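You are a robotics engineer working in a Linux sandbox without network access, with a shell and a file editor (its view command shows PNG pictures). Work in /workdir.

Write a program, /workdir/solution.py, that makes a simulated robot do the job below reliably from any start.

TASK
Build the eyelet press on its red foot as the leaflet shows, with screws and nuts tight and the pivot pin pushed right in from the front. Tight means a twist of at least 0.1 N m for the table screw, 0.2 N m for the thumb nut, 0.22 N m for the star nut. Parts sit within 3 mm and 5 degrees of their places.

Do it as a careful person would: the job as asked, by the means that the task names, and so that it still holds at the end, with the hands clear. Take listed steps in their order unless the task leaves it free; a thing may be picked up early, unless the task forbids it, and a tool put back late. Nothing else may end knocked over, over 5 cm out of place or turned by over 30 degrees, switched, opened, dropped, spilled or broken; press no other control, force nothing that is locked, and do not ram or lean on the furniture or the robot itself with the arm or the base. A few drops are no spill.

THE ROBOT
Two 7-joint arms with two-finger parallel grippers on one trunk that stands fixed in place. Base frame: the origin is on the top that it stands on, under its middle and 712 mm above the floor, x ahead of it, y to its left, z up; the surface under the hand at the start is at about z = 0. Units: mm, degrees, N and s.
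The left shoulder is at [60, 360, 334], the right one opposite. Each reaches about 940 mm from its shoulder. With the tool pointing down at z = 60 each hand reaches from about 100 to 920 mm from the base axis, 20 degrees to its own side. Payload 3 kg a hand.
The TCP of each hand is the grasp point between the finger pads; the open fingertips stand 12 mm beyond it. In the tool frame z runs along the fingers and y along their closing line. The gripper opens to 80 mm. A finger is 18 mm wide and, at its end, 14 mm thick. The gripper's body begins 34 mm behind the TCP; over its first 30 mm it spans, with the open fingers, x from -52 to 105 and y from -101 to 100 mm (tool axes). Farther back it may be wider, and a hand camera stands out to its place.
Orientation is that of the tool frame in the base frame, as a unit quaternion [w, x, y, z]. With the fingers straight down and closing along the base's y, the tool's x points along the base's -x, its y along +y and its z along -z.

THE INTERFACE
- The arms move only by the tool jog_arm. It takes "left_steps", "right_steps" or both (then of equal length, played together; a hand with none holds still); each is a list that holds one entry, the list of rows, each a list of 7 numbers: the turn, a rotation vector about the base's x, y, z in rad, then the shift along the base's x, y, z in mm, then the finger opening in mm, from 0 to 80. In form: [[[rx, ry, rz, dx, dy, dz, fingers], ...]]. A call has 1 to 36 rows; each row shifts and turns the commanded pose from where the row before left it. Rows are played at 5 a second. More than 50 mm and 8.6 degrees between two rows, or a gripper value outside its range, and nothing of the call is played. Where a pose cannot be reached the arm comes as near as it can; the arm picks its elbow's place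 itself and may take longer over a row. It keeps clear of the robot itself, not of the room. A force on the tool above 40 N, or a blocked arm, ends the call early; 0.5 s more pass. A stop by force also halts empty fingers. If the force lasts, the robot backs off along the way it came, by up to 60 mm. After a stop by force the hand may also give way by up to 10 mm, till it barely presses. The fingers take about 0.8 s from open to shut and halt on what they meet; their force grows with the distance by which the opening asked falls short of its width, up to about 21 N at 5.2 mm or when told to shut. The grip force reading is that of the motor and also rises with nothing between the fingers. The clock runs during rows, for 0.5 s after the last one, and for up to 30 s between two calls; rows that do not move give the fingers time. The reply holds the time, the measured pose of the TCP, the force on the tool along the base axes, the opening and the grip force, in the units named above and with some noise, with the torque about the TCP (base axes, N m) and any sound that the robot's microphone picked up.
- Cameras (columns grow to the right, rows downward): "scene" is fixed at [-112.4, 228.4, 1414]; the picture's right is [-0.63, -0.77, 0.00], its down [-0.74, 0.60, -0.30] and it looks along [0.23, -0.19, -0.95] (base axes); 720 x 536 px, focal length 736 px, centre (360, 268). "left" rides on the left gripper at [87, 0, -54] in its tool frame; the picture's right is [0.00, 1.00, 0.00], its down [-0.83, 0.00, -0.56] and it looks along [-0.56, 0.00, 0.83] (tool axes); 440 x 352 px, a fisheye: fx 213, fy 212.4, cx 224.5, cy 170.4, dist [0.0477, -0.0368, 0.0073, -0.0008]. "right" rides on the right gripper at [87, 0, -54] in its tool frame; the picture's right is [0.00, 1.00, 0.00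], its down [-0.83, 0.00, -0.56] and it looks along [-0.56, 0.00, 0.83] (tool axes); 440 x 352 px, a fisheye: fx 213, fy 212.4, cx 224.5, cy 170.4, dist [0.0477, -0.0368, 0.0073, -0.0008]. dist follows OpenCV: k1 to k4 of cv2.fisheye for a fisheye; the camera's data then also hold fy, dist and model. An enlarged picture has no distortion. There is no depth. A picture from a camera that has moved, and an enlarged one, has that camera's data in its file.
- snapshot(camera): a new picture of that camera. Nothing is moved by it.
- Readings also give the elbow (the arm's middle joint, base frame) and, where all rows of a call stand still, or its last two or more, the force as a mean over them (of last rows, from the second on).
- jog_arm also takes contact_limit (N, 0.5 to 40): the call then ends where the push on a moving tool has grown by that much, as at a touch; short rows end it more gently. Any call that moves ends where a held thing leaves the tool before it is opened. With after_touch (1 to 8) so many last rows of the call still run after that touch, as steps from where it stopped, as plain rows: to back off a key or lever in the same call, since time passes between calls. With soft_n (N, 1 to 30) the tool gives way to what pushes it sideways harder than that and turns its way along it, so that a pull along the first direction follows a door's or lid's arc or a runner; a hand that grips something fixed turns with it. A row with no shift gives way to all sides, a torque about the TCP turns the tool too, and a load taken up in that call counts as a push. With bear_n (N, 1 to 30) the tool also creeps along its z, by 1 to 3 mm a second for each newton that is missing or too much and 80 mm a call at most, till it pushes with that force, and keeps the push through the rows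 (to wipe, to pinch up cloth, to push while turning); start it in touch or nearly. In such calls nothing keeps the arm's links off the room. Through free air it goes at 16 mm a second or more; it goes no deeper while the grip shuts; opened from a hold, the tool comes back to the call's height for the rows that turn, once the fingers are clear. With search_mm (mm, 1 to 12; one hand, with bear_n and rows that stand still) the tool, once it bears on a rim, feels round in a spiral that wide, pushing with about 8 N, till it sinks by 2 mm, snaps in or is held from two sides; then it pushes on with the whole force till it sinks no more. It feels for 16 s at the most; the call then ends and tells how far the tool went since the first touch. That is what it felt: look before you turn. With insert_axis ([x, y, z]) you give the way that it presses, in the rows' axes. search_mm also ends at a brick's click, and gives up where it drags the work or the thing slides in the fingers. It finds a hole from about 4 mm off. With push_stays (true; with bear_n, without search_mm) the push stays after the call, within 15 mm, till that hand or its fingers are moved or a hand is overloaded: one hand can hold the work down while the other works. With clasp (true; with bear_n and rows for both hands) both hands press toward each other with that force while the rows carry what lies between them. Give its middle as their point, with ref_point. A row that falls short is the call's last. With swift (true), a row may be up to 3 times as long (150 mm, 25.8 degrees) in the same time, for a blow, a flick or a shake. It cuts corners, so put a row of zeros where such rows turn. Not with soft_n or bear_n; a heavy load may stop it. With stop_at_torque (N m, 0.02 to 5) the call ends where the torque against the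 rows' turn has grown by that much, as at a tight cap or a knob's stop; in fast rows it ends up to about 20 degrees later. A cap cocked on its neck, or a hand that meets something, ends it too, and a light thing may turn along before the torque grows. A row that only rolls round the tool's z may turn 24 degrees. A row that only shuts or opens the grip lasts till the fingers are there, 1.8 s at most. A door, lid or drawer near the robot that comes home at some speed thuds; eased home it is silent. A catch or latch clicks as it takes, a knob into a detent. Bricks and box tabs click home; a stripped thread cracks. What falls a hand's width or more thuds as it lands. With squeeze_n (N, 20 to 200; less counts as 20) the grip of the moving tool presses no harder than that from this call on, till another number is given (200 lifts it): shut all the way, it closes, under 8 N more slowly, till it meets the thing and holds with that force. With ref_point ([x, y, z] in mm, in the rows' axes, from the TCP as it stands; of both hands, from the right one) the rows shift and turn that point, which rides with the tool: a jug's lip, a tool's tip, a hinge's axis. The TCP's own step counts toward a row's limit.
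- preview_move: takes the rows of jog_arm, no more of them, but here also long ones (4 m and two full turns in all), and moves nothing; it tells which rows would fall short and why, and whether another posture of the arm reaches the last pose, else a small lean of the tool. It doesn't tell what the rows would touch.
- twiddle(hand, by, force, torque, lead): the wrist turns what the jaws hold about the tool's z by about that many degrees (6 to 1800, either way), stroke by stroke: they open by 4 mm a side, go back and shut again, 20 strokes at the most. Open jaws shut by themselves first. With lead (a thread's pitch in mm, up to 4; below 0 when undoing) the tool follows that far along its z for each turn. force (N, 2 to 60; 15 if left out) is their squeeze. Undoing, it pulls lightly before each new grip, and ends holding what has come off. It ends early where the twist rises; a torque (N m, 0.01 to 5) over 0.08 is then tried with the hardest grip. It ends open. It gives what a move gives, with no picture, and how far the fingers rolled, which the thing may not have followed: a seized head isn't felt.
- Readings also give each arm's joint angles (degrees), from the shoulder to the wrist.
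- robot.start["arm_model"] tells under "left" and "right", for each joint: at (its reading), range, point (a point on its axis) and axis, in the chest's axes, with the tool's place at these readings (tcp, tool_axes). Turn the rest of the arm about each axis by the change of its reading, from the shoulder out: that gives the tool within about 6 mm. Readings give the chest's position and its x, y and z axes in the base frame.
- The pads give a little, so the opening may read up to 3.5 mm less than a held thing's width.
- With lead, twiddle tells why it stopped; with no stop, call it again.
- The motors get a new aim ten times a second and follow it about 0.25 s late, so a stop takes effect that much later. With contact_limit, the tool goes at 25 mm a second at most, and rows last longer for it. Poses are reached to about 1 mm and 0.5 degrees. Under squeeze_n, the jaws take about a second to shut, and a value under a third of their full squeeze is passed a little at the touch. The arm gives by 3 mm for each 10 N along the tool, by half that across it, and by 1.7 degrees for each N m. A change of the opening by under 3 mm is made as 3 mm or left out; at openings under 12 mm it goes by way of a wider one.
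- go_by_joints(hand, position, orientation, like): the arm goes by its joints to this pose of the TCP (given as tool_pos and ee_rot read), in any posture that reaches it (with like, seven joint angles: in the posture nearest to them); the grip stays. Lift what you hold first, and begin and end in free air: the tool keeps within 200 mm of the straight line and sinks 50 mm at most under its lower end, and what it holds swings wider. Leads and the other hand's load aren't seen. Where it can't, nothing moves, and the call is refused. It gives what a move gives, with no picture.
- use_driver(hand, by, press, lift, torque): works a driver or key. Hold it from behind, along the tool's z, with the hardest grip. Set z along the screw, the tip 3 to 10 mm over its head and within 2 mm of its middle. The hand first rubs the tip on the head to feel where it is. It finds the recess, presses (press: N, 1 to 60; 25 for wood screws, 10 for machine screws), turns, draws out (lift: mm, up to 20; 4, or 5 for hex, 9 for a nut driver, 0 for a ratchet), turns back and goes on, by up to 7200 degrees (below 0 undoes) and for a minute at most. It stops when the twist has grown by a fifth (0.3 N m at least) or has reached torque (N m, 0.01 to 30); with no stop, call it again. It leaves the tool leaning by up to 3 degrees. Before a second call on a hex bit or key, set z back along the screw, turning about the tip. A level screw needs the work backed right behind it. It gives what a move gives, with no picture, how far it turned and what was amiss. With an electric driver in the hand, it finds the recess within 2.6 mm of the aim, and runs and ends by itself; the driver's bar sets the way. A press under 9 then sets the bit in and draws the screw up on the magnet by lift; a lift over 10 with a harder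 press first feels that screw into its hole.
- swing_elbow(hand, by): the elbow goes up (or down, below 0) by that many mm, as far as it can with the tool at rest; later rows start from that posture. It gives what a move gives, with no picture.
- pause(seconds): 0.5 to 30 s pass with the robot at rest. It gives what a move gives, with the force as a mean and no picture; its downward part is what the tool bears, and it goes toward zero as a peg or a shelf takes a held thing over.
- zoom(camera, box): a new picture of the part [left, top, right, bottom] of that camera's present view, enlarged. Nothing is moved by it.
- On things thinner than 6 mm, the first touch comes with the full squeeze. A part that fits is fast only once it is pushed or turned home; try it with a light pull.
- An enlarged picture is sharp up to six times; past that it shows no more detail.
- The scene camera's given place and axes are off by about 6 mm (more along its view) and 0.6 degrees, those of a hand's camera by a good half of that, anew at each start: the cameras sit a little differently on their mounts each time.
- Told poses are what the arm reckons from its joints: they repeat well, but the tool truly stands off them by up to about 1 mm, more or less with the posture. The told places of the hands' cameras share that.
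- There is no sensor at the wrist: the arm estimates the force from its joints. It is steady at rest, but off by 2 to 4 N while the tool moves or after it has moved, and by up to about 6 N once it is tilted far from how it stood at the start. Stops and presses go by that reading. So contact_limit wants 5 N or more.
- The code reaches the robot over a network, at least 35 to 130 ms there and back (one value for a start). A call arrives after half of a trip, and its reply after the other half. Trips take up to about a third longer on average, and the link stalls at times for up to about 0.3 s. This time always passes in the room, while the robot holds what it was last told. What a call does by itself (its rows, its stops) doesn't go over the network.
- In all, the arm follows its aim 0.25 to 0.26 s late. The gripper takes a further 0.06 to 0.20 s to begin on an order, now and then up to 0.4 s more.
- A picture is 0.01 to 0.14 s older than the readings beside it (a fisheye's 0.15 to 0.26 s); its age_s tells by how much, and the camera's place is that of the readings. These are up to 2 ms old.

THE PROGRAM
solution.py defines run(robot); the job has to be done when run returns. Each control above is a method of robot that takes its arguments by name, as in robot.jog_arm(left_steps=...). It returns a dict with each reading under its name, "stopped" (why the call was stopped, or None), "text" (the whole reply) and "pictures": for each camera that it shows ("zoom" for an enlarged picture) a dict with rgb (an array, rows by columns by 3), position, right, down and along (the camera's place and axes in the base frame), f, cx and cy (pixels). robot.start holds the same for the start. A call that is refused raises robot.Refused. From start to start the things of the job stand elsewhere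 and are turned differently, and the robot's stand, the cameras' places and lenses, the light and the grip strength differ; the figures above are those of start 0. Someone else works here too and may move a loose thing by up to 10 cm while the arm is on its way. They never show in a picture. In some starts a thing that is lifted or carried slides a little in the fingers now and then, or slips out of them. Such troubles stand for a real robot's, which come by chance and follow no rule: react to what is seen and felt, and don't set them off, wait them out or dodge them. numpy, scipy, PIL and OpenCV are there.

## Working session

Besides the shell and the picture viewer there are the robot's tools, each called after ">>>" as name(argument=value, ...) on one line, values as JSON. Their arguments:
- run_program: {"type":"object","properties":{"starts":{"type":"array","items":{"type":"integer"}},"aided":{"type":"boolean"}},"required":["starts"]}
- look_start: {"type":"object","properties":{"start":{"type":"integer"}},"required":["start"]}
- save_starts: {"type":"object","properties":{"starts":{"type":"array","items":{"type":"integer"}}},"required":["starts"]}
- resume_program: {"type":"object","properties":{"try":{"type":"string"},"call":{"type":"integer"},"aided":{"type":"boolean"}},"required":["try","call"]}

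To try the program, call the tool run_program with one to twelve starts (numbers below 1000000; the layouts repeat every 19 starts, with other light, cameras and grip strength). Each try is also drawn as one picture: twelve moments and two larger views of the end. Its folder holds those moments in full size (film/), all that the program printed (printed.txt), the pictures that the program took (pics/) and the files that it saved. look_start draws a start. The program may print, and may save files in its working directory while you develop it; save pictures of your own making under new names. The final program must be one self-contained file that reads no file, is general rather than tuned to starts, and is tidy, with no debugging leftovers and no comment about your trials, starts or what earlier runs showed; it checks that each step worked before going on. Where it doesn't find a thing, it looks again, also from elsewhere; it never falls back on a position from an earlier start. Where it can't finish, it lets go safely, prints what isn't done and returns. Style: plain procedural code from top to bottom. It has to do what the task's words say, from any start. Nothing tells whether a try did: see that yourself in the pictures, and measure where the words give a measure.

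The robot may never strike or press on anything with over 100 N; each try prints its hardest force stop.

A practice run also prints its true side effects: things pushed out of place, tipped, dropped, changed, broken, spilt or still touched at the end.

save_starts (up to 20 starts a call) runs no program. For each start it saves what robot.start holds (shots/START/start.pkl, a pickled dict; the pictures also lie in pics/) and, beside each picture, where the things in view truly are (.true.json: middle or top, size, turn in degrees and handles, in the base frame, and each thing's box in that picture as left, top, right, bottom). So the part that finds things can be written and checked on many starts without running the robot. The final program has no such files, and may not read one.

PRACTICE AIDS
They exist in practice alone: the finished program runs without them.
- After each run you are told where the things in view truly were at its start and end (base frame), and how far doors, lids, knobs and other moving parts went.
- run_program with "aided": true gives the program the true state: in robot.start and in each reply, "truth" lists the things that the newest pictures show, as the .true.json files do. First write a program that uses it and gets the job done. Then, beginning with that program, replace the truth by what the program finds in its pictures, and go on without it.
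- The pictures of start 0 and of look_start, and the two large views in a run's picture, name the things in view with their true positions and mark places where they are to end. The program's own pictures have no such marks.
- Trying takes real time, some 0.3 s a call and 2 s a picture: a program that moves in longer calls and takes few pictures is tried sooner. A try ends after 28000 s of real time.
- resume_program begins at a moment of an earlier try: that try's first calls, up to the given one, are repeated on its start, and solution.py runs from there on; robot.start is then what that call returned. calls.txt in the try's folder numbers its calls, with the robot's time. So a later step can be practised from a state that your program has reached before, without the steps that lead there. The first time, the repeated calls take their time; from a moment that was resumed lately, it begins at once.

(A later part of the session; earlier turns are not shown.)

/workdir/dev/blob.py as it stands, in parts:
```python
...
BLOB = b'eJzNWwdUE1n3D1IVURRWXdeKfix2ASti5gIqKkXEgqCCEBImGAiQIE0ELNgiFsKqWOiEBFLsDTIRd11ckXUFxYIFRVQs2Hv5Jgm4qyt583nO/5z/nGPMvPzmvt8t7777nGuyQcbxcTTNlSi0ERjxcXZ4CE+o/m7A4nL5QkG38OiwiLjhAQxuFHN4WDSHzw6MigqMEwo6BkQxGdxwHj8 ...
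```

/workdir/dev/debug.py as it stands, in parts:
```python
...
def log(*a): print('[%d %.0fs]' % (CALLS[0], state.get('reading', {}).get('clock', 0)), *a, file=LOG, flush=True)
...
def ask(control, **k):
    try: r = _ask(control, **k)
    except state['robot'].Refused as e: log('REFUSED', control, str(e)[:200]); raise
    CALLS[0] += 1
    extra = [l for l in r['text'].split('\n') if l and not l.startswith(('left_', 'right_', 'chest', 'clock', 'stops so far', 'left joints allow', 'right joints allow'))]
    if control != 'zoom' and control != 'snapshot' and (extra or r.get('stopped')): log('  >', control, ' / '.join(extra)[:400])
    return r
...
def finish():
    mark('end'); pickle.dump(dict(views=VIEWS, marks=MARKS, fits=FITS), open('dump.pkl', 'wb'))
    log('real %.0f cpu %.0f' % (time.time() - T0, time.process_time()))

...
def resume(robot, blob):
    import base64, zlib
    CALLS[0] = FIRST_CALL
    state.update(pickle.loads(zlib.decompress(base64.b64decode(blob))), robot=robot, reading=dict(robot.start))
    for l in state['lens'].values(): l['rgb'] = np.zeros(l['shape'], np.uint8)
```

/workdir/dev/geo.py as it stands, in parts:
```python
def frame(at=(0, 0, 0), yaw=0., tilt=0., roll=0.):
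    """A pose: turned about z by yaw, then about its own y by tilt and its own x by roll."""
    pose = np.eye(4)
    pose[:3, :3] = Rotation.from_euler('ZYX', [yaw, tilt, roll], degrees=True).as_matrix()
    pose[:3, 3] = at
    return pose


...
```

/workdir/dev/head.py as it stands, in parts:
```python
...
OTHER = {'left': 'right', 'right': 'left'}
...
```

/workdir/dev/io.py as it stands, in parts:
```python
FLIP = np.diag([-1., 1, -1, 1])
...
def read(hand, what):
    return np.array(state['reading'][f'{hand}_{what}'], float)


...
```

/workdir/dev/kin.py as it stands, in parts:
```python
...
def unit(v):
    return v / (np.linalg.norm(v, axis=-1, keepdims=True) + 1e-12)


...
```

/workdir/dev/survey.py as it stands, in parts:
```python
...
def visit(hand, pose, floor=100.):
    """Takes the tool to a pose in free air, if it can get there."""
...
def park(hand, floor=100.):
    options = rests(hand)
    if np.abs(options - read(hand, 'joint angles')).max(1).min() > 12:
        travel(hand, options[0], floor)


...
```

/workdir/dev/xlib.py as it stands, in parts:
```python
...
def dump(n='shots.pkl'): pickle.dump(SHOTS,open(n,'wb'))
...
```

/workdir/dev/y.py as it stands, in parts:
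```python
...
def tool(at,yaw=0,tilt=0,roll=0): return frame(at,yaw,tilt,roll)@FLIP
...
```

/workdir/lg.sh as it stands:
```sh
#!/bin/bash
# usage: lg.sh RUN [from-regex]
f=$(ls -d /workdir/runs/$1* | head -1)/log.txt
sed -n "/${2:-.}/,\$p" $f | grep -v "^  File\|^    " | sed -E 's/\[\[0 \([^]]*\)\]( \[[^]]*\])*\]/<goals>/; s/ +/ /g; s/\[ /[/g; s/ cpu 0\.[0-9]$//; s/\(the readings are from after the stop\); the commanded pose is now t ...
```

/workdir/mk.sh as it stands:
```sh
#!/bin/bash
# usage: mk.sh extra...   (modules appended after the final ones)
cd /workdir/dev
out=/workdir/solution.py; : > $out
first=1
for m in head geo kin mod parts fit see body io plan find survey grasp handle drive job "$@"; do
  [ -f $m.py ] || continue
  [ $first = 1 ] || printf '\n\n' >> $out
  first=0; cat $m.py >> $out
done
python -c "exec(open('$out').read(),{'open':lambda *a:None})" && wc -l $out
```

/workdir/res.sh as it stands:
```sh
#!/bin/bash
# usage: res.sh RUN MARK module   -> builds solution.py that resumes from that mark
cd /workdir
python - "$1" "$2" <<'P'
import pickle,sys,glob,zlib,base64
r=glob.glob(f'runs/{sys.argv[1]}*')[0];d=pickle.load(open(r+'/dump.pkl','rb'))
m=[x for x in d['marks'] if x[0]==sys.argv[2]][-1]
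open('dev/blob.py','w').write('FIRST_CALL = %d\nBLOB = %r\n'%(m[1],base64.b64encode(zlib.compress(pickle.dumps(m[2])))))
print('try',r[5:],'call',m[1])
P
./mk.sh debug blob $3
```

>>> run_program(starts=[4,6,8])

```text
start 4: the program ran to its end; ended at 247 s after 244 calls; force stops 0; side effects: none; picture: runs/032_start4/film.png
truly, at the start (base frame, mm): press table middle [275.0, 195.0, 4.0], turned -60.0 degrees; eyelet anvil middle [207.0, -313.0, 17.0], turned 180.0 degrees; edge guide middle [178.0, 241.0, 9.0], turned 79.0 degrees; spacer tube middle [84.0, 202.0, 30.0], turned -122.0 degrees; press arm middle [410.0, 182.0, 39.0], turned -88.0 degrees; clamp collar middle [233.0, 330.0, 4.0], turned 92.0 degrees; return spring middle [265.0, 425.0, 13.0], turned -92.0 degrees; press ram middle [388.0, -269.0, 52.0], turned -89.0 degrees; press lever middle [403.0, -412.0, 11.0], turned 173.0 degrees; pivot pin middle [292.0, -268.0, 20.0], turned -89.0 degrees; table screw middle [387.0, -124.0, 19.0], turned -89.0 degrees; table screw middle [387.0, -167.0, 19.0], turned -89.0 degrees; thumb nut middle [166.0, -115.0, 8.0], turned -59.0 degrees; star nut middle [160.0, -180.0, 8.0], turned -79.0 degrees; desk fan vanes middle [414.0, 443.0, 265.0], turned to 0.0 degrees (shut 0.0, open 180.0); leaflet middle [573.0, -43.0, 133.0], turned -88.0 degrees
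truly, at the end (base frame, mm): press table middle [275.0, 195.0, 4.0], turned -60.0 degrees; eyelet anvil middle [207.0, -313.0, 17.0], turned 180.0 degrees; edge guide middle [178.0, 241.0, 9.0], turned 79.0 degrees; spacer tube middle [84.0, 202.0, 30.0], turned -122.0 degrees; press arm middle [410.0, 182.0, 39.0], turned -88.0 degrees; clamp collar middle [233.0, 330.0, 4.0], turned 92.0 degrees; return spring middle [265.0, 425.0, 13.0], turned -92.0 degrees; press ram middle [388.0, -269.0, 52.0], turned -89.0 degrees; press lever middle [403.0, -412.0, 11.0], turned 173.0 degrees; pivot pin middle [292.0, -268.0, 20.0], turned -89.0 degrees; table screw middle [387.0, -124.0, 19.0], turned -89.0 degrees; table screw middle [387.0, -167.0, 19.0], turned -89.0 degrees; thumb nut middle [166.0, -115.0, 8.0], turned -59.0 degrees; star nut middle [160.0, -180.0, 8.0], turned -79.0 degrees; cross screwdriver middle [179.0, 28.0, 15.0], turned -65.0 degrees; desk fan vanes middle [414.0, 443.0, 265.0], turned to 0.0 degrees (shut 0.0, open 180.0)
truly, parts that move: desk fan vanes turns from 0 (shut) to 180 (open) degrees: 0 at the start, 0 to 0 on the way, 0 at the end; desk fan speed dial turns from 0 (shut) to 120 (open) degrees: 0 at the start, 0 to 0 on the way, 0 at the end
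T: tube the right hand fell short
T: tube the right hand fell short
FAILED n
    else: raise Trouble('gave up')
          ^^^^^^^^^^^^^^^^^^^^^^^^
<run_path>.Trouble: gave up

start 6: the program ran to its end; ended at 1241 s after 942 calls; force stops 0; side effects: none; picture: runs/032_start6/film.png
truly, at the start (base frame, mm): press table middle [309.0, 84.0, 4.0], turned 77.0 degrees; eyelet anvil middle [410.0, -15.0, 17.0], turned -176.0 degrees; edge guide middle [198.0, 146.0, 9.0], turned 161.0 degrees; spacer tube middle [202.0, 236.0, 30.0], turned 58.0 degrees; press arm middle [407.0, 96.0, 39.0], turned -89.0 degrees; clamp collar middle [261.0, 303.0, 4.0], turned -40.0 degrees; return spring middle [101.0, 88.0, 13.0], turned 22.0 degrees; press ram middle [400.0, -409.0, 52.0], turned -98.0 degrees; press lever middle [362.0, -308.0, 20.0], turned -98.0 degrees; pivot pin middle [305.0, -393.0, 20.0], turned -98.0 degrees; table screw middle [421.0, -266.0, 19.0], turned -98.0 degrees; table screw middle [415.0, -308.0, 19.0], turned -98.0 degrees; thumb nut middle [209.0, -236.0, 8.0], turned -127.0 degrees; star nut middle [105.0, -210.0, 8.0], turned -113.0 degrees; desk fan plug middle [685.0, 130.0, 160.0], turned -90.0 degrees; leaflet middle [579.0, -125.0, 133.0], turned -93.0 degrees
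truly, at the end (base frame, mm): press table middle [309.0, 84.0, 4.0], turned 77.0 degrees; eyelet anvil middle [410.0, -15.0, 17.0], turned -176.0 degrees; edge guide middle [198.0, 146.0, 9.0], turned 161.0 degrees; spacer tube middle [334.0, -152.0, 50.0], turned 90.0 degrees; press arm middle [335.0, -94.0, 119.0], turned -91.0 degrees; clamp collar middle [334.0, -153.0, 106.0], turned 152.0 degrees; return spring middle [336.0, -36.0, 115.0], turned 66.0 degrees; press ram middle [336.0, -36.0, 94.0], turned -151.0 degrees; press lever middle [362.0, -308.0, 20.0], turned -98.0 degrees; pivot pin middle [305.0, -393.0, 20.0], turned -98.0 degrees; table screw middle [421.0, -266.0, 19.0], turned -98.0 degrees; table screw middle [415.0, -308.0, 19.0], turned -98.0 degrees; thumb nut middle [209.0, -236.0, 8.0], turned -127.0 degrees; star nut middle [334.0, -152.0, 118.0], turned -38.0 degrees; cross screwdriver middle [187.0, -58.0, 15.0], turned -81.0 degrees; leaflet middle [579.0, -125.0, 133.0], turned -93.0 degrees
truly, parts that move: desk fan vanes turns from 0 (shut) to 180 (open) degrees: 0 at the start, 0 to 0 on the way, 0 at the end; desk fan speed dial turns from 0 (shut) to 120 (open) degrees: 0 at the start, 0 to 0 on the way, 0 at the end
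T: star the left hand fell short
T: star the star did not go down its thread
T: star the star did not go down its thread
FAILED n
    else: raise Trouble('gave up')
          ^^^^^^^^^^^^^^^^^^^^^^^^
<run_path>.Trouble: gave up

start 8: the program ran to its end; ended at 704 s after 538 calls; force stops 0; side effects: none; picture: runs/032_start8/film.png
truly, at the start (base frame, mm): press table middle [310.0, 91.0, 4.0], turned -88.0 degrees; eyelet anvil middle [283.0, -328.0, 25.0], turned -100.0 degrees; edge guide middle [84.0, 234.0, 9.0], turned -166.0 degrees; spacer tube middle [120.0, 71.0, 30.0], turned 157.0 degrees; press arm middle [437.0, 140.0, 39.0], turned 179.0 degrees; clamp collar middle [152.0, 130.0, 4.0], turned 36.0 degrees; return spring middle [234.0, 88.0, 13.0], turned 89.0 degrees; press ram middle [410.0, -387.0, 52.0], turned -84.0 degrees; press lever middle [359.0, -507.0, 11.0], turned -6.0 degrees; pivot pin middle [314.0, -394.0, 20.0], turned -84.0 degrees; table screw middle [394.0, -243.0, 19.0], turned -84.0 degrees; table screw middle [399.0, -285.0, 19.0], turned -84.0 degrees; thumb nut middle [204.0, -245.0, 8.0], turned -73.0 degrees; star nut middle [114.0, -251.0, 8.0], turned 114.0 degrees; desk fan plug middle [685.0, 130.0, 160.0], turned -90.0 degrees; leaflet middle [561.0, -178.0, 133.0], turned -92.0 degrees
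truly, at the end (base frame, mm): press table middle [310.0, 91.0, 4.0], turned -88.0 degrees; eyelet anvil middle [283.0, -328.0, 25.0], turned -100.0 degrees; edge guide middle [84.0, 234.0, 9.0], turned -166.0 degrees; spacer tube middle [334.0, -152.0, 50.0], turned 180.0 degrees; press arm middle [334.0, -93.0, 118.0], turned -90.0 degrees; clamp collar middle [334.0, -152.0, 107.0], turned -8.0 degrees; return spring middle [334.0, -34.0, 111.0], turned -109.0 degrees; press ram middle [334.0, -35.0, 90.0], turned -149.0 degrees; press lever middle [359.0, -507.0, 11.0], turned -6.0 degrees; pivot pin middle [314.0, -394.0, 20.0], turned -84.0 degrees; table screw middle [394.0, -243.0, 19.0], turned -84.0 degrees; table screw middle [399.0, -285.0, 19.0], turned -84.0 degrees; thumb nut middle [204.0, -245.0, 8.0], turned -73.0 degrees; star nut middle [114.0, -251.0, 8.0], turned 114.0 degrees; cross screwdriver middle [221.0, -87.0, 15.0], turned -81.0 degrees; parts holder middle [351.0, -321.0, 18.0], turned -84.0 degrees
truly, parts that move: desk fan vanes turns from 0 (shut) to 180 (open) degrees: 0 at the start, 0 to 0 on the way, 0 at the end; desk fan speed dial turns from 0 (shut) to 120 (open) degrees: 0 at the start, 0 to 0 on the way, 0 at the end
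T: spring ng left the tool; the commanded pose is now the measured one
T: star the left hand fell short
T: star the right hand fell short
FAILED n
    else: raise Trouble('gave up')
          ^^^^^^^^^^^^^^^^^^^^^^^^
<run_path>.Trouble: gave up
```

```bash
cd /workdir && W=260 ./lg.sh 032_start4 "MARK stock" | grep -v found; echo; W=220 ./lg.sh 032_start6 "MARK stock" | grep -v "found" | head -150
```

```text
[136 102s] MARK stock
[136 102s] plan_move tube <dict> <goals> [(0.0 0 13.0 | 0 0.0 0)] 94.50 None -> <right tilt -15 cost 4 13 wait 30 at (85.4 203.1 60.2 | 147.6 -15.0 0) top [85. 203. 365.]> cpu 9.4
[142 141s] fit tube [92] d [-0.72 -1.78 -0.01] [0. -0. 0.46] score 0.83 sight 1.00
[144 153s] > jog_arm right hand out of reach, approached as far as the arm can: row 17 (row 17: the arm would meet the robot's body; short by 5.0 mm and 0 degrees)
[144 153s] take tube <right tilt -15 cost 4 13 wait 30 at (85.4 203.1 60.2 | 147.6 -15.0 0) top [85. 203. 365.]> RAISED Trouble('the right hand fell short')
[144 153s] TROUBLE mount tube the right hand fell short
[144 153s] MARK trouble
[238 203s] plan_move tube <dict> <goals> [(0.0 0 13.0 | 0 0.0 0)] 94.50 None -> <right tilt 15 cost 15 23 wait -45 at (85.5 203.0 60.2 | -32.7 15.0 0) top [140. 148. 202.]> cpu 10.2
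[243 240s] fit tube [169] d [-0.59 -1.14 -0.01] [0. -0. 0.44] score 0.75 sight 1.00
[244 247s] > jog_arm right hand out of reach, approached as far as the arm can: row 29 (row 29: the arm would meet the robot's body; short by 4.0 mm and 0 degrees)
[244 247s] take tube <right tilt 15 cost 15 23 wait -45 at (85.5 203.0 60.2 | -32.7 15.0 0) top [140. 148. 202.]> RAISED Trouble('the right hand fell short')
[244 247s] TROUBLE mount tube the right hand fell short
[244 247s] MARK trouble
[244 247s] Traceback (most recent call last):
<run_path>.Trouble: gave up

[244 247s] MARK end
[244 247s] real 410 cpu 111

[216 144s] MARK stock
[216 144s] plan_move tube <dict> <goals> [(0.0 0 13.0 | 0 0.0 0)] 94.50 None -> <right tilt 30 cost 3 12 wait 30 at (202.5 237.4 61.4 | -31.3 30.0 0) top [203. 237. 266.]> cpu 6.6
[225 169s] fit tube [161] d [-0.24 -0.9 -0. ] [0. 0. -0.36] score 0.76 sight 1.00
[228 178s] fit tube [162] d [0.15 0.26 0. ] [0. 0. 0.08] score 0.78 sight 1.00
[237 191s] fit tube [163] hold d [-0.03 0.45 0. ] [0.03 -0.01 0.01] score 0.77 sight 0.70
[240 201s] take tube <right tilt 30 cost 3 12 wait 30 at (202.5 237.4 61.4 | -31.3 30.0 0) top [203. 237. 266.]> -> None
[240 201s] MARK held tube
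[244 205s] fit tube [164] hold d [-0.3 -0.14 -0.07] [0.06 -0.18 -0.01] score 0.76 sight 0.70
[245 208s] bring right <goals> [(0.0 0 13.0 | 0 0.0 0)] 94.50 -> <right tilt 30 cost 0 0 wait 30 at (334.1 -152.6 82.0 | -0.1 30.2 0) top [334. -153. 230.]>
[248 210s] fit tube [166] hold d [-0.2 0.12 0.02] [-0.02 -0.04 0. ] score 0.75 sight 0.70
[248 210s] fit tube [165, 166] hold d [-0.17 0.03 -0. ] [0.07 0.01 -0.03] score 0.79 sight 1.41
[249 210s] fit foot [165, 166, 167] d [0.46 0.27 0. ] [-0. -0. 0.02] score 0.76 sight 1.14
[255 217s] aim right tube (0.0 0 0.0 | 90.0 0 0.0) [-0. -0. -1.] -> (334.4 -152.4 82.0 | 179.9 -30.2 179.9)
[257 228s] push_home right (334.4 -152.4 98.0 | 179.9 -30.2 179.9) [-0. -0. -1.] -> -2.30
[262 237s] fit tube [168] d [0.28 0.04 -0.27] [-0.46 -0.12 0.54] score 0.63 sight 0.45
[262 237s] fit foot [168] d [0.36 0.31 0.01] [-0. -0. 0.02] score 0.69 sight 0.21
[262 237s] CHECK tube (-0.1 -0.3 -0.3 | 0.5 -0.1 -0.5) 0.63 0.45 base 0.69
[262 237s] fit tube [169] d [0. 0.05 -0.52] [-0.28 0.13 0.33] score 0.66 sight 0.43
[262 237s] fit foot [169] d [0.46 0.09 -0.08] [-0. -0. -0.03] score 0.65 sight 0.20
[262 237s] CHECK tube (-0.4 0 -0.4 | 0.4 0.1 -0.3) 0.66 0.43 base 0.65
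[262 237s] MARK mount tube
[262 237s] plan_move arm <dict> <goals> [(0.0 0 0.0 | 0 0.0 0)] 47.50 None -> <right tilt 0 cost 1 2 wait 30 at (408.1 105.9 70.0 | 91.0 0 0.0) top [408. 106. 215.]>
[266 242s] fit arm [170] d [-1.27 -1.25 -0.01] [-0. -0. -0.17] score 0.51 sight 1.00
[268 248s] fit arm [171] d [-0.04 0.25 -0. ] [-0. -0. -0.18] score 0.56 sight 1.00
[277 260s] fit arm [172] hold d [-0.12 0.1 0.03] [-0.06 0.04 0.18] score 0.48 sight 0.91
[279 267s] take arm <right tilt 0 cost 1 2 wait 30 at (408.1 105.9 70.0 | 91.0 0 0.0) top [408. 106. 215.]> -> None
[279 267s] MARK held arm
[282 270s] fit arm [173] hold d [0.36 0.11 0.55] [-0.04 0.25 0.03] score 0.43 sight 0.91
[283 273s] bring right <goals> [(0.0 0 0.0 | 0 0.0 0)] 47.50 -> <right tilt 0 cost 2 0 wait 30 at (334.6 -85.3 151.0 | 90.0 0 -0.1) top [335. -85. 239.]>
[286 274s] fit arm [175] hold d [0.16 0.09 -0.17] [-0.04 0.3 0.04] score 0.43 sight 0.91
[286 274s] fit arm [174, 175] hold d [-0.17 -0.01 0.01] [0.07 0.02 -0.04] score 0.46 sight 1.23
[287 274s] fit foot [174, 175, 176] d [-0.18 0.28 0. ] [-0. 0. -0.03] score 0.64 sight 0.68
[293 282s] aim right arm (0.0 0 0.0 | 0 0 0) [-0. -0. -1.] -> (334.5 -85.2 151.0 | -90.0 0 180.0)
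[294 287s] > jog_arm stopped in row 25 (right hand): the force on the tool changed by as much as was asked; the commanded pose now lies on the row's line, as far along as the tool got
[294 287s] push_home right (334.5 -85.2 151.0 | -90.0 0 180.0) [-0. -0. -1.] -> -0.20
[299 294s] fit arm [177] d [-0.26 -0.14 -1.58] [-1.17 -0.02 -0.1 ] score 0.61 sight 1.00
[299 294s] fit foot [177] d [-0.22 0.15 0.04] [0. -0. -0.04] score 0.72 sight 0.49
[299 294s] CHECK arm (0.3 0 -1.6 | -0.1 -1.2 0) 0.61 1.00 base 0.72
[299 294s] fit arm [178] d [0.69 0.26 -0.31] [-0.73 -0.38 -0.42] score 0.59 sight 1.00
[299 294s] fit foot [178] d [0.04 0.09 0.03] [0. -0. -0.06] score 0.71 sight 0.51
[299 294s] CHECK arm (-0.2 0.7 -0.3 | -0.4 -0.7 0.4) 0.59 1.00 base 0.71
[299 294s] MARK mount arm
[299 294s] plan_move spring <dict> <24> [(0.0 0 0.0 | 0 0.0 0)] 25.00 None -> <right tilt 15 cost 2 7 wait 30 at (102.4 88.7 24.2 | 15.0 15.0 0) top [102. 89. 169.]> cpu 18.5
[304 319s] fit spring [179] d [-0.28 -0.44 -0. ] [0. -0. -0.04] score 0.40 sight 1.00
[306 326s] fit spring [180] d [0.56 0.26 0. ] [0. -0. -0.01] score 0.42 sight 1.00
[315 338s] fit spring [181] hold d [-0.19 0.09 -0. ] [-0.01 -0.01 -0. ] score 0.31 sight 0.36
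[317 345s] take spring <right tilt 15 cost 2 7 wait 30 at (102.4 88.7 24.2 | 15.0 15.0 0) top [102. 89. 169.]> -> None
[317 345s] MARK held spring
[320 349s] fit spring [182] hold d [-0.03 0.03 2.38] [-0.01 -0.14 -0. ] score 0.24 sight 0.40
[320 349s] fit spring [182] hold d [0.03 0.04 0. ] [-0.01 0. -0. ] score 0.34 sight 0.36
[321 352s] bring right <24> [(0.0 0 0.0 | 0 0.0 0)] 25.00 -> <right tilt 15 cost 2 0 wait 30 at (334.4 -35.6 126.4 | 59.9 14.9 0) top [334. -36. 211.]>
[324 354s] fit spring [184] hold d [-0.11 -0. 2.43] [0. -0.25 0. ] score 0.38 sight 0.40
[324 354s] fit spring [184] hold d [0.05 0.01 0. ] [-0. 0. -0.] score 0.23 sight 0.36
[324 354s] SLID spring (-0.6 0 2.4 | 0 -0.2 0)
[324 354s] fit spring [183, 184] hold d [-0.06 0.01 0. ] [0.01 -0.01 -0. ] score 0.40 sight 0.80
[325 354s] fit arm [183, 184, 185] d [-0.72 1.79 -0. ] [-0. -0. -0.01] score 0.50 sight 1.08
[331 362s] aim right spring (0 0 0.0 | 150.0 0 0.0) [-0. -0. -1.] -> (333.6 -33.9 128.8 | -120.1 -15.1 180.0)
[332 364s] push_home right (333.6 -33.9 128.8 | -120.1 -15.1 180.0) [-0. -0. -1.] -> -2.93
[337 370s] fit spring [186] d [-1.35 -0.23 -0.96] [0.66 -0.01 -0. ] score 0.20 sight 0.59
[337 370s] fit arm [186] d [-0.79 1.65 0.01] [0. -0. 0.07] score 0.24 sight 0.20
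[337 370s] CHECK spring (-1.9 -0.5 -1.0 | -0.1 -0.6 0.3) 0.20 0.59 base 0.24
[337 370s] fit spring [187] d [-1.04 -0.44 -0.9 ] [0.38 -0.29 -0.02] score 0.50 sight 0.59
[337 370s] fit arm [187] d [-0.37 1.83 -0.04] [-0. -0. -0.15] score 0.35 sight 0.24
[337 370s] CHECK spring (-2.3 -0.6 -0.9 | 0.1 -0.5 -0.1) 0.50 0.59 base 0.35
[337 370s] MARK mount spring
[337 370s] plan_move collar <dict> <24> [(0.0 0 0.0 | 0 0.0 0)] 25.50 None -> <right tilt -15 cost 2 11 wait 30 at (261.6 303.5 15.4 | 45.0 -15.0 0) top [262. 303. 320.]> cpu 22.8
[342 399s] fit collar [188] d [-0.25 -1.43 -0. ] [0. 0. -0.01] score 0.65 sight 1.00
[345 412s] fit collar [189] d [-0.52 0.82 -0.01] [-0. 0. -0.02] score 0.76 sight 1.00
[349 418s] fit collar [190] hold d [0.07 0.05 0. ] [-0.01 0.01 0. ] score 0.68 sight 0.64
[352 433s] take collar <right tilt -15 cost 2 11 wait 30 at (261.6 303.5 15.4 | 45.0 -15.0 0) top [262. 303. 320.]> -> None
[352 433s] MARK held collar
[357 442s] fit collar [191] hold d [0.16 0.07 0.12] [-0.02 0.57 0. ] score 0.59 sight 0.64
[358 445s] bring right <24> [(0.0 0 0.0 | 0 0.0 0)] 25.50 -> <right tilt -15 cost 3 0 wait 30 at (334.1 -152.4 118.0 | -120.1 -15.1 0) top [334. -152. 184.]>
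[361 446s] fit collar [193] hold d [0.15 0.05 -0.02] [-0.02 0.74 0. ] score 0.68 sight 0.64
[361 446s] fit collar [192, 193] hold d [-0.12 0.03 0. ] [-0. 0.08 0. ] score 0.69 sight 1.27
[362 446s] fit foot [192, 193, 194] d [-0.09 -0.42 -0.01] [-0. 0. 0.07] score 0.48 sight 0.11
[368 453s] aim right collar (0 0 0.0 | -30.0 0 0.0) [-0. -0. -1.] -> (334.2 -152.6 118.0 | 59.9 15.1 -180.0)
[369 456s] > jog_arm stopped in row 13 (right hand): the force on the tool changed by as much as was asked; the commanded pose now lies on the row's line, as far along as the tool got
[369 456s] push_home right (334.2 -152.6 118.0 | 59.9 15.1 -180.0) [-0. -0. -1.] -> 0.79
[374 463s] fit collar [195] d [0.47 -0.62 0.59] [-0.41 -0.56 0. ] score 0.71 sight 0.75
[374 463s] fit foot [195] d [-0.08 -0.55 0.02] [-0. -0. -0.03] score 0.00 sight 0.00
[374 463s] CHECK collar (-0.2 0.5 0.6 | 0 -0.1 0.7) 0.71 0.75 base 0.00
[374 463s] fit collar [196] d [0.78 -0.58 0.23] [-0.12 -0.25 0.01] score 0.66 sight 0.78
[374 463s] fit foot [196] d [0.2 -0.19 -0.01] [0. 0. 0.02] score 0.00 sight 0.00
[374 463s] CHECK collar (0.1 0.7 0.2 | 0 0 0.3) 0.66 0.78 base 0.00
[374 463s] MARK mount collar
[374 463s] plan_move ram <dict> <24> [(0.0 0 0.0 | 0 0.0 0)] 85.50 None -> <left tilt 15 cost 1 8 wait -45 at (401.9 -409.4 102.2 | 111.9 15.0 0) top [402. -409. 242.]> cpu 6.3
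[382 485s] fit ram [197] d [-1.41 -0.03 0. ] [0. -0. -0.01] score 0.60 sight 0.54
[384 490s] fit ram [198] d [-0.07 0.12 0. ] [0. -0. 0.03] score 0.66 sight 0.59
[388 498s] fit ram [199] hold d [-0.17 0.27 -0. ] [-0.07 -0.01 0. ] score 0.41 sight 0.38
[390 505s] take ram <left tilt 15 cost 1 8 wait -45 at (401.9 -409.4 102.2 | 111.9 15.0 0) top [402. -409. 242.]> -> None
[390 505s] MARK held ram
[395 515s] fit ram [200] hold d [0.56 0.22 0.12] [-0.1 0.32 -0. ] score 0.42 sight 0.69
[396 518s] bring left <24> [(0.0 0 0.0 | 0 0.0 0)] 85.50 -> <left tilt 15 cost 1 0 wait -45 at (334.8 -35.1 142.9 | 59.9 15.1 -0.1) top [335. -35. 268.]>
[399 519s] fit ram [202] hold d [0.62 0.18 -0.09] [-0.08 0.37 0. ] score 0.49 sight 0.69
[399 519s] fit ram [201, 202] hold d [0.03 0.27 -0. ] [-0.12 0.02 -0. ] score 0.44 sight 1.18
[400 519s] fit arm [201, 202, 203] d [-0.34 1.3 -0. ] [-0. -0. 0.12] score 0.53 sight 1.19
[406 527s] aim left ram (0.0 0 0.0 | 150.0 0 0.0) [-0. -0. -1.] -> (334.5 -33.8 142.9 | -120.1 -15.1 -179.8)
[408 537s] push_home left (334.5 -33.8 142.9 | -120.1 -15.1 -179.8) [-0. -0. -1.] -> -2.59
[413 546s] fit ram [204] d [0.05 0.02 -0.36] [-0.24 -0.3 -0.01] score 0.39 sight 0.20
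[413 546s] fit arm [204] d [-0.12 1.62 -0.02] [-0. -0. 0.09] score 0.40 sight 0.36
[413 546s] CHECK ram (-1.3 -0.9 -0.3 | -0.1 0.1 -0.4) 0.39 0.20 base 0.40
[413 546s] fit ram [205] d [0.01 0. 0.05] [-0.43 -0.38 -0.01] score 0.47 sight 0.28
[413 546s] fit arm [205] d [-0.35 1.64 -0.01] [-0. -0. 0.16] score 0.42 sight 0.36
[413 546s] CHECK ram (-1.2 -1.1 0.1 | -0.2 0.2 -0.5) 0.47 0.28 base 0.42
[413 546s] MARK mount ram
[413 546s] plan_move star <dict> <goals> [(0.0 0 3.0 | 0 0.0 0)] 22.00 <function upright at 0x7fc4b64994e0> -> <right tilt 0 cost 43 54 wait -45 at (106.2 -210.9 18.0 | -110.7 0 0) top [366. -211. 147.]> cpu 2.8
[413 546s] plan_move star <dict> <40> {limit=39.36} -> <left tilt 30 cost 7 19 wait -45 at (106.2 -210.9 21.4 | 69.3 30.0 0) top [51. -156. 163.]> cpu 30.8
[418 587s] fit star [206] d [-0.79 1.37 -0. ] [-0. -0. -0.15] score 0.52 sight 1.00
[419 593s] > jog_arm left hand out of reach, approached as far as the arm can: row 26 (row 26: the arm would meet the robot's body; short by 5.0 mm and 0 degrees)
[419 593s] take star <left tilt 30 cost 7 19 wait -45 at (106.2 -210.9 21.4 | 69.3 30.0 0) top [51. -156. 163.]> RAISED Trouble('the left hand fell short')
[419 593s] TROUBLE mount star the left hand fell short
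[419 593s] MARK trouble
[510 633s] plan_move star <dict> <goals> [(0.0 0 3.0 | 0 0.0 0)] 22.00 <function upright at 0x7fc4b64994e0> -> <right tilt 0 cost 43 54 wait -45 at (106.5 -210.9 18.0 | -110.6 0 0) top [366. -211. 147.]> cpu 2.7
[510 633s] plan_move star <dict> <40> {limit=39.46} -> <left tilt -15 cost 12 27 wait -45 at (106.5 -210.9 20.2 | -110.6 -15.0 0) top [107. -211. 145.]> cpu 31.8
[515 670s] fit star [282] d [-1.28 1.27 -0. ] [0. -0. -1.13] score 0.61 sight 1.00
[517 675s] fit star [283] d [-0.3 -0.71 0. ] [0. 0. -0.35] score 0.62 sight 1.00
[523 684s] fit star [284] hold d [-0.29 0.08 -0.01] [-0.01 -0.03 0.01] score 0.53 sight 1.00
[525 690s] take star <left tilt -15 cost 12 27 wait -45 at (106.5 -210.9 20.2 | -110.6 -15.0 0) top [107. -211. 145.]> -> None
[527 697s] refused left [79.37 -4.1 -14.21 150.96 101.9 -10.5 -82.95] [76.64 -9.5 -26.81 158.42 140.6 -25.31 -95. ] other [-43.2 -29.9 -1.3 114.9 -0.5 95.1 0.3] (299.9 219.9 165.8 | -180.0 15.1 -180.0)
[531 701s] fit star [285] hold d [0.02 0.12 -0.33] [-0.01 0.12 0. ] score 0.58 sight 1.00
[532 708s] bring left <40> -> <left tilt -15 cost 11 0 wait -45 at (299.9 219.9 20.8 | 0 -15.1 0) top [300. 220. 166.]> cpu 3.8
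[533 712s] > jog_arm stopped in row 16 (left hand): the force on the tool changed by as much as was asked; the commanded pose now lies on the row's line, as far along as the tool got
[538 721s] fit star [286, 287] d [0.28 -0.03 0.01] [0. -0. -0.21] score 0.49 sight 2.00
[538 721s] set_down left <40> -> None cpu 3.9
[538 721s] plan_move star <dict> <goals> [(0.0 0 3.0 | 0 0.0 0)] 22.00 <function upright at 0x7fc4b64994e0> -> <right tilt 0 cost 1 12 wait -45 at (300.4 219.6 18.0 | 60.0 0 0.2) top [300. 220. 163.]> cpu 10.3
[549 750s] fit star [288] d [-0.59 0.23 -0.01] [-0. 0. -0.41] score 0.35 sight 1.00
[551 756s] fit star [289] d [-0.24 -0.1 -0.01] [-0. 0. -0.02] score 0.49 sight 1.00
[555 762s] fit star [290] hold d [-0.3 0.23 -0.01] [0.01 0.05 0.01] score 0.53 sight 1.00
[557 769s] take star <right tilt 0 cost 1 12 wait -45 at (300.4 219.6 18.0 | 60.0 0 0.2) top [300. 220. 163.]> -> None
[557 769s] MARK held star
[561 775s] fit star [291] hold d [0.14 -0.04 -0.09] [0.01 0.38 0.01] score 0.66 sight 1.00
[562 777s] bring right <goals> [(0.0 0 3.0 | 0 0.0 0)] 22.00 -> <right tilt -0 cost 11 0 wait -45 at (334.5 -152.5 128.3 | 89.9 0 0) top [335. -153. 173.]> cpu 1.0
[565 778s] fit star [293] hold d [0.08 0.04 -0.37] [0.01 0.23 0.01] score 0.70 sight 0.89
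[565 778s] fit star [292, 293] hold d [-0.46 0.07 -0.02] [0.02 -0.01 0.02] score 0.63 sight 1.77
[566 778s] fit foot [292, 293, 294] d [-0.31 0.58 -0. ] [0. 0. -0.02] score 0.58 sight 0.27
[572 786s] aim right star (0 0 0.0 | 180.0 0 0.0) [-0. -0. -1.] -> (334.2 -152.4 128.3 | -90.1 0 180.0)
[573 787s] > jog_arm stopped in row 4 (right hand): the force on the tool changed by as much as was asked; the commanded pose now lies on the row's line, as far along as the tool got
[573 787s] nut at 11.822854299643353
[578 792s] fit star [295] d [-0.41 -0.95 -1.58] [0.77 -0.26 0.01] score 0.11 sight 1.00
[578 792s] fit foot [295] d [-0.24 -0.09 -0.04] [0. 0. -0.01] score 0.38 sight 0.11
[578 792s] CHECK star (-0.9 0.2 -1.5 | 0 -0.8 -0.3) 0.11 1.00 base 0.38
[578 792s] fit star [296] d [0.42 -0.63 -0.74] [0.37 0.15 0.17] score 0.10 sight 1.00
[578 792s] fit foot [296] d [-0.03 0.12 -0.06] [0. -0. -0.02] score 0.56 sight 0.12
[578 792s] CHECK star (-0.8 -0.5 -0.7 | 0.2 -0.4 0.1) 0.10 1.00 base 0.56
[578 792s] MARK mount star
[578 792s] <left tilt 0 cost 6 0 wait -45 at (334.3 -152.1 130.0 | -30.1 0 0) top [334. -152. 195.]>
[588 811s] fit foot [297, 298] d [-0.27 -0.05 0. ] [-0. 0. 0.06] score 0.52 sight 0.20
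[602 828s] fit star [299] hold d [0.06 0.1 2.65] [-0. 0. 0.28] score 0.44 sight 1.00
[605 833s] stroke 120 0.04 36.5 False [0.26 0.16 -0.5 ]
```

View /workdir/runs/032_start6/film.png

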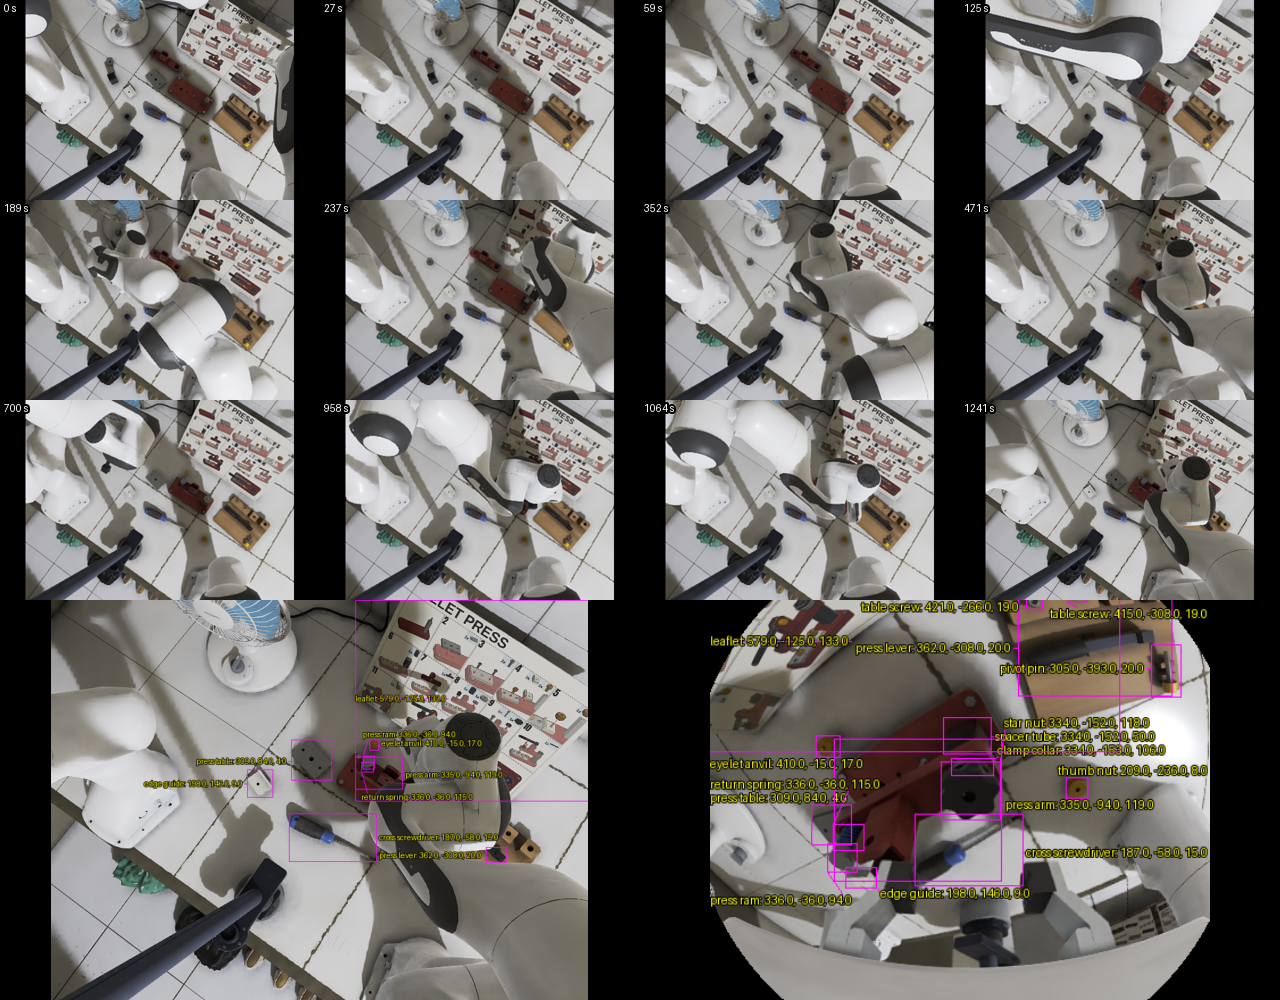

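```bash
cd /workdir && W=160 ./lg.sh 032_start6 "MARK mount star" | grep -v "found" | grep -v "fit star" | cut -d' ' -f3- | tr '\n' ';' | cut -c1-5000; echo; echo; W=220 ./lg.sh 032_start8 "MARK mount arm" | grep -v "found" | grep "CHECK\|TROUBLE\|>\|SLID\|push_home" | cut -c1-200
```

```text
MARK mount star;<left tilt 0 cost 6 0 wait -45 at (334.3 -152.1 130.0 | -30.1 0 0) top [334. -152. 195.]>;fit foot [297, 298] d [-0.27 -0.05 0. ] [-0. 0. 0.06] score 0.52 sight 0.20;stroke 120 0.04 36.5 False [0.26 0.16 -0.5 ];height 7.2;stroke 120 -0.02 36.5 False [0.36 0.26 0.6 ];height 6.8;stroke 120 -0.06 36.5 False [0.26 0.36 -0.3 ];height 6.4;stroke 120 -0.04 36.5 False [-0.64 -0.04 0.3 ];height 6.0;stroke 120 -0.01 36.5 False [0.16 0.26 -0.4 ];height 5.5;stroke 120 -0.09 36.5 False [0.46 0.06 0.3 ];height 5.2;stroke 120 0.12 36.5 False [-0.04 0.16 0.7 ];height 4.8;stroke 120 -0.11 36.3 False [-0.14 0.06 -0.5 ];height 4.4;stroke 120 -0.05 36.5 False [-0.34 0.06 -0. ];height 4.0;stroke 120 0.05 36.3 False [-0.54 -0.44 0.5 ];height 3.5;stroke 120 -0.04 36.3 False [-0.24 -0.14 -0.2 ];height 3.1;stroke 120 -0.02 36.3 False [-0.44 -0.34 -0.1 ];height 2.6;stroke 120 0.18 36.3 False [-0.14 0.26 0.3 ];height 2.2;stroke 120 0.05 36.3 False [0.26 0.26 0.7 ];height 1.9;stroke 120 -0.02 36.3 False [-0.34 -0.44 -0.2 ];height 1.4;stroke 120 -0.01 36.3 False [0.06 -0.04 -0.5 ];height 1.0;stroke 120 -0.02 36.3 False [-0.44 -0.34 -0.3 ];height 0.6;stroke 120 -0.06 36.3 False [0.16 0.26 0.1 ];height 0.1;> jog_arm stopped in row 9 (left hand): the torque grew by the amount asked; the commanded pose is now the measured one;stroke 47 -0.40 36.3 True [-0.04 -0.24 -0.1 ];height -0.1;> jog_arm stopped in row 3 (left hand): the torque grew by the amount asked; the commanded pose is now the measured one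;stroke 11 -0.31 35.5 True [0.16 -0.14 -0.1 ];height -0.1;> jog_arm stopped in row 5 (left hand): the torque grew by the amount asked; the commanded pose is now the measured one;stroke 16 -0.41 35.5 True [0.16 -0.24 -0.3 ];height -0.2;> jog_arm stopped in row 5 (left hand): the torque grew by the amount asked; the commanded pose is now the measured one;stroke 19 -0.31 35.5 True [-0.14 -0.24 -0.3 ];height -0.0;> jog_arm stopped in row 3 (left hand): the torque grew by the amount asked; the commanded pose is now the measured one;stroke 5 -0.34 36.3 True [-0.14 -0.24 0.5 ];height -0.0;> jog_arm stopped in row 5 (left hand): the torque grew by the amount asked; the commanded pose is now the measured one;stroke 19 -0.24 35.5 True [-0.14 -0.44 0.3 ];height -0.1;> jog_arm stopped in row 5 (left hand): the torque grew by the amount asked; the commanded pose is now the measured one;stroke 21 -0.02 35.5 True [-0.04 -0.64 0.1 ];height -0.2;> jog_arm stopped in row 2 (left hand): the torque grew by the amount asked; the commanded pose is now the measured one;stroke 3 -0.24 36.3 True [-0.24 -0.24 0.2 ];height -0.1;> jog_arm stopped in row 6 (left hand): the torque grew by the amount asked; the commanded pose is now the measured one;stroke 21 -0.07 35.5 True [-0.04 -0.44 -0. ];height -0.2;> jog_arm stopped in row 5 (left hand): the torque grew by the amount asked; the commanded pose is now the measured one;stroke 21 0.03 35.5 True [-0.44 -0.04 -0.1 ];height -0.2;> jog_arm stopped in row 6 (left hand): the torque grew by the amount asked; the commanded pose is now the measured one;stroke 22 0.00 35.5 True [0.06 -0.54 -0.4 ];height -0.3;> jog_arm stopped in row 6 (left hand): the torque grew by the amount asked; the commanded pose is now the measured one;stroke 25 -0.12 35.7 True [-0.14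 -0.54 0.7 ];height -0.1;TROUBLE run_down star the star did not go down its thread;MARK trouble;<right tilt 0 cost 16 0 wait -45 at (334.3 -152.1 130.0 | 149.9 0 0) top [334. -152. 195.]>;fit foot [386, 387] d [-0.5 -0.03 -0. ] [-0. 0. -0.01] score 0.46 sight 0.29;> jog_arm stopped in row 2 (right hand): the torque grew by the amount asked; the commanded pose is now the measured one;stroke 3 -0.35 36.3 True [-0.36 -0.15 -0.6 ];height -0.0;> jog_arm stopped in row 3 (right hand): the torque grew by the amount asked; the commanded pose is now the measured one;stroke 7 -0.47 36.3 True [-0.06 0.15 0.3 ];height -0.0;> jog_arm stopped in row 6 (right hand): the torque grew by the amount asked; the commanded pose is now the measured one;stroke 23 -0.03 35.7 True [-0.16 0.45 0.2 ];height -0.1;> jog_arm stopped in row 6 (right hand): the torque grew by the amount asked; the commanded pose is now the measured one;stroke 23 -0.05 35.5 True [0.04 0.15 0. ];height -0.2;> jog_arm stopped in row 3 (right hand): the torque grew by the amount asked; the commanded pose is now the measured one;stroke 3 -0.17 36.3 True [0.04 -0.05 -0.4 ];height -0.2;> jog_arm stopped in row 6 (right hand): the torque grew by the amount asked; the commanded pose is now the measured one;stroke 23 -0.04 35.5 True [-0.36 0.05 0.4 ];height 0.0;> jog_arm stopped in row 6 (right hand): the torque grew by the amount asked; the commanded pose is now the measured one;stroke 24 -0.07 35.5 True [0.04 -0.25 -0.1 ];height -0.1;> jog_arm stopped in row 6 (right hand): the torque grew by the amount asked; the commanded pose is now the measured one;stroke 24 -0.08 35.5 True [0.04 0.25 -0.1 ];height -0.1;> jog_arm st


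[213 249s] plan_move spring <dict> <24> [(0.0 0 0.0 | 0 0.0 0)] 25.00 None -> <right tilt 0 cost 1 1 wait -45 at (232.9 87.8 22.0 | -0.2 0 0) top [233. 88. 167.]> cpu 3.5
[229 278s] > jog_arm stopped in row 5 (right hand): the held thing left the tool; the commanded pose is now the measured one
[229 278s] take spring <right tilt 0 cost 1 1 wait -45 at (232.9 87.8 22.0 | -0.2 0 0) top [233. 88. 167.]> RAISED Trouble('the right hand was stopped: stopped in row 5 (right hand): the held thing le
[229 278s] TROUBLE mount spring the right hand was stopped: stopped in row 5 (right hand): the held thing left the tool; the commanded pose is now the measured one
[321 320s] plan_move spring <dict> <24> [(0.0 0 0.0 | 0 0.0 0)] 25.00 None -> <left tilt -15 cost 4 10 wait -45 at (233.1 88.1 24.2 | 119.8 -15.0 0) top [233. 88. 169.]> cpu 11.1
[335 380s] take spring <left tilt -15 cost 4 10 wait -45 at (233.1 88.1 24.2 | 119.8 -15.0 0) top [233. 88. 169.]> -> None
[340 389s] bring left <24> [(0.0 0 0.0 | 0 0.0 0)] 25.00 -> <left tilt -15 cost 0 0 wait -45 at (333.5 -35.7 126.5 | -74.9 -15.0 0) top [334. -36. 192.]>
[350 398s] aim left spring (0 0 0.0 | 15.0 0 0.0) [-0. -0. -1.] -> (333.8 -35.7 126.5 | 105.2 15.0 180.0)
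[351 400s] push_home left (333.8 -35.7 126.5 | 105.2 15.0 180.0) [-0. -0. -1.] -> -3.01
[356 406s] CHECK spring (-0.4 0.2 -3.2 | -0.1 0 -0.2) 0.27 0.53 base 0.18
[356 406s] CHECK spring (0.9 -0.2 -0.9 | -0.1 -0.2 -0.3) 0.18 0.56 base 0.28
[356 406s] plan_move collar <dict> <24> [(0.0 0 0.0 | 0 0.0 0)] 25.50 None -> <right tilt 30 cost 1 9 wait -45 at (151.4 130.2 16.6 | 15.0 30.0 0) top [151. 130. 162.]> cpu 40.2
[372 470s] take collar <right tilt 30 cost 1 9 wait -45 at (151.4 130.2 16.6 | 15.0 30.0 0) top [151. 130. 162.]> -> None
[377 477s] bring right <24> [(0.0 0 0.0 | 0 0.0 0)] 25.50 -> <right tilt 30 cost 1 0 wait -45 at (333.4 -152.4 119.0 | -29.9 30.2 0) top [333. -152. 185.]>
[387 486s] aim right collar (0.0 0 0 | 60.0 0 0.0) [-0. -0. -1.] -> (333.5 -151.2 119.0 | 150.1 -30.2 -180.0)
[388 489s] > jog_arm stopped in row 14 (right hand): the force on the tool changed by as much as was asked; the commanded pose now lies on the row's line, as far along as the tool got
[388 489s] push_home right (333.5 -151.2 119.0 | 150.1 -30.2 -180.0) [-0. -0. -1.] -> 0.90
[393 495s] CHECK collar (0.0 0.2 0.5 | 0 -0.7 -0.2) 0.67 0.78 base 0.00
[393 495s] CHECK collar (0.0 0.4 0.2 | 0.1 -0.5 0) 0.64 0.78 base 0.00
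[393 495s] plan_move ram <dict> <24> [(0.0 0 0.0 | 0 0.0 0)] 85.50 None -> <left tilt 15 cost 1 8 wait -45 at (409.2 -386.5 102.2 | 126.1 15.0 0) top [409. -386. 242.]> cpu 8.4
[411 541s] take ram <left tilt 15 cost 1 8 wait -45 at (409.2 -386.5 102.2 | 126.1 15.0 0) top [409. -386. 242.]> -> None
[417 554s] bring left <24> [(0.0 0 0.0 | 0 0.0 0)] 85.50 -> <left tilt 15 cost 0 0 wait -45 at (333.6 -35.2 142.5 | 60.1 15.0 0) top [334. -35. 268.]>
[427 562s] aim left ram (0 0 0 | 150.0 0 0.0) [-0. -0. -1.] -> (334.1 -33.3 142.5 | -119.9 -15.0 -179.8)
[429 572s] push_home left (334.1 -33.3 142.5 | -119.9 -15.0 -179.8) [-0. -0. -1.] -> -2.80
[434 581s] CHECK ram (-1.8 -0.9 -0.2 | -0.1 0.1 -0.4) 0.42 0.25 base 0.40
[434 581s] CHECK ram (-2.0 -0.9 0 | 0 0.5 -0.4) 0.43 0.28 base 0.45
[434 581s] plan_move star <dict> <goals> [(0.0 0 3.0 | 0 0.0 0)] 22.00 <function upright at 0x7f8609ac54e0> -> None
[434 581s] plan_move star <dict> <40> -> <left tilt -30 cost 5 21 wait -45 at (113.3 -251.3 21.4 | -129.0 -30.0 0) top [168. -196. 163.]> cpu 22.0
[440 618s] > jog_arm left hand out of reach, approached as far as the arm can: row 26 (row 26: the arm would meet the robot's body; short by 5.0 mm and 0 degrees)
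[440 618s] take star <left tilt -30 cost 5 21 wait -45 at (113.3 -251.3 21.4 | -129.0 -30.0 0) top [168. -196. 163.]> RAISED Trouble('the left hand fell short')
[440 618s] TROUBLE mount star the left hand fell short
[531 659s] plan_move star <dict> <goals> [(0.0 0 3.0 | 0 0.0 0)] 22.00 <function upright at 0x7f8609ac54e0> -> None
[531 659s] plan_move star <dict> <40> -> <right tilt 45 cost 16 32 wait -45 at (112.9 -251.1 21.6 | 57.2 45.0 0) top [174. -156. 160.]> cpu 30.8
[538 704s] > jog_arm right hand out of reach, approached as far as the arm can: row 33 (row 33: the arm would meet the robot's body; short by 5.0 mm and 0 degrees)
[538 704s] take star <right tilt 45 cost 16 32 wait -45 at (112.9 -251.1 21.6 | 57.2 45.0 0) top [174. -156. 160.]> RAISED Trouble('the right hand fell short')
[538 704s] TROUBLE mount star the right hand fell short
<run_path>.Trouble: gave up
```

```bash
cd /workdir && cat > dev/e10.py <<'E'
def run(robot):
    out = []
    try:
        resume(robot, BLOB)
        rng = np.random.default_rng(1)
        for hand in ('right', 'left'):
            park('left'); park('right'); s = 1 if hand == 'right' else -1
            n = 0
            while n < (26 if hand == 'right' else 14):
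                at = np.array([rng.uniform(200, 300), s * rng.uniform(-200, 220), 280]); yaw = rng.uniform(0, 360); tilt = rng.choice([0, 0, 15, -15, 30, -30, 45])
                try:
                    if not visit(hand, frame(at, yaw, tilt) @ FLIP): continue
                except Trouble as e: log(e); continue
                n += 1; T = tool(hand)
                for goal in ((60, 360), (60, -360), (0, 0), (0, 0), (60, 360), (60, -360), (-60, 180), (-60, -180)):
                    z = rng.choice([15, 15, 30, 60, 120, 200, 280]); side = rng.uniform(-60, 60)
                    p0 = np.array([300, at[1] * .5 + goal[1] * .4 + side, z]); d = np.array([goal[0], goal[1], z]) - p0
                    rows = [[0, 0, 0, *(p0 - T[:3, 3]), 50]] + [[0, 0, 0, *(unit(d) * 8), 50]] * 35
                    r = ask('preview_move', **{hand + '_steps': [[[float(v) for v in row] for row in rows]]})
                    out.append(dict(hand=hand, T=T, q=read(hand, 'joint angles'), other=read(OTHER[hand], 'joint angles'), rows=rows, text=r['text']))
    except Exception: log(traceback.format_exc()); print('FAILED', traceback.format_exc()[-300:])
    pickle.dump(out, open('probe.pkl', 'wb')); print(len(out)); finish()
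E
./res.sh 032_start4 stock e10
```

```text
try 032_start4 call 136
1818 /workdir/solution.py
```

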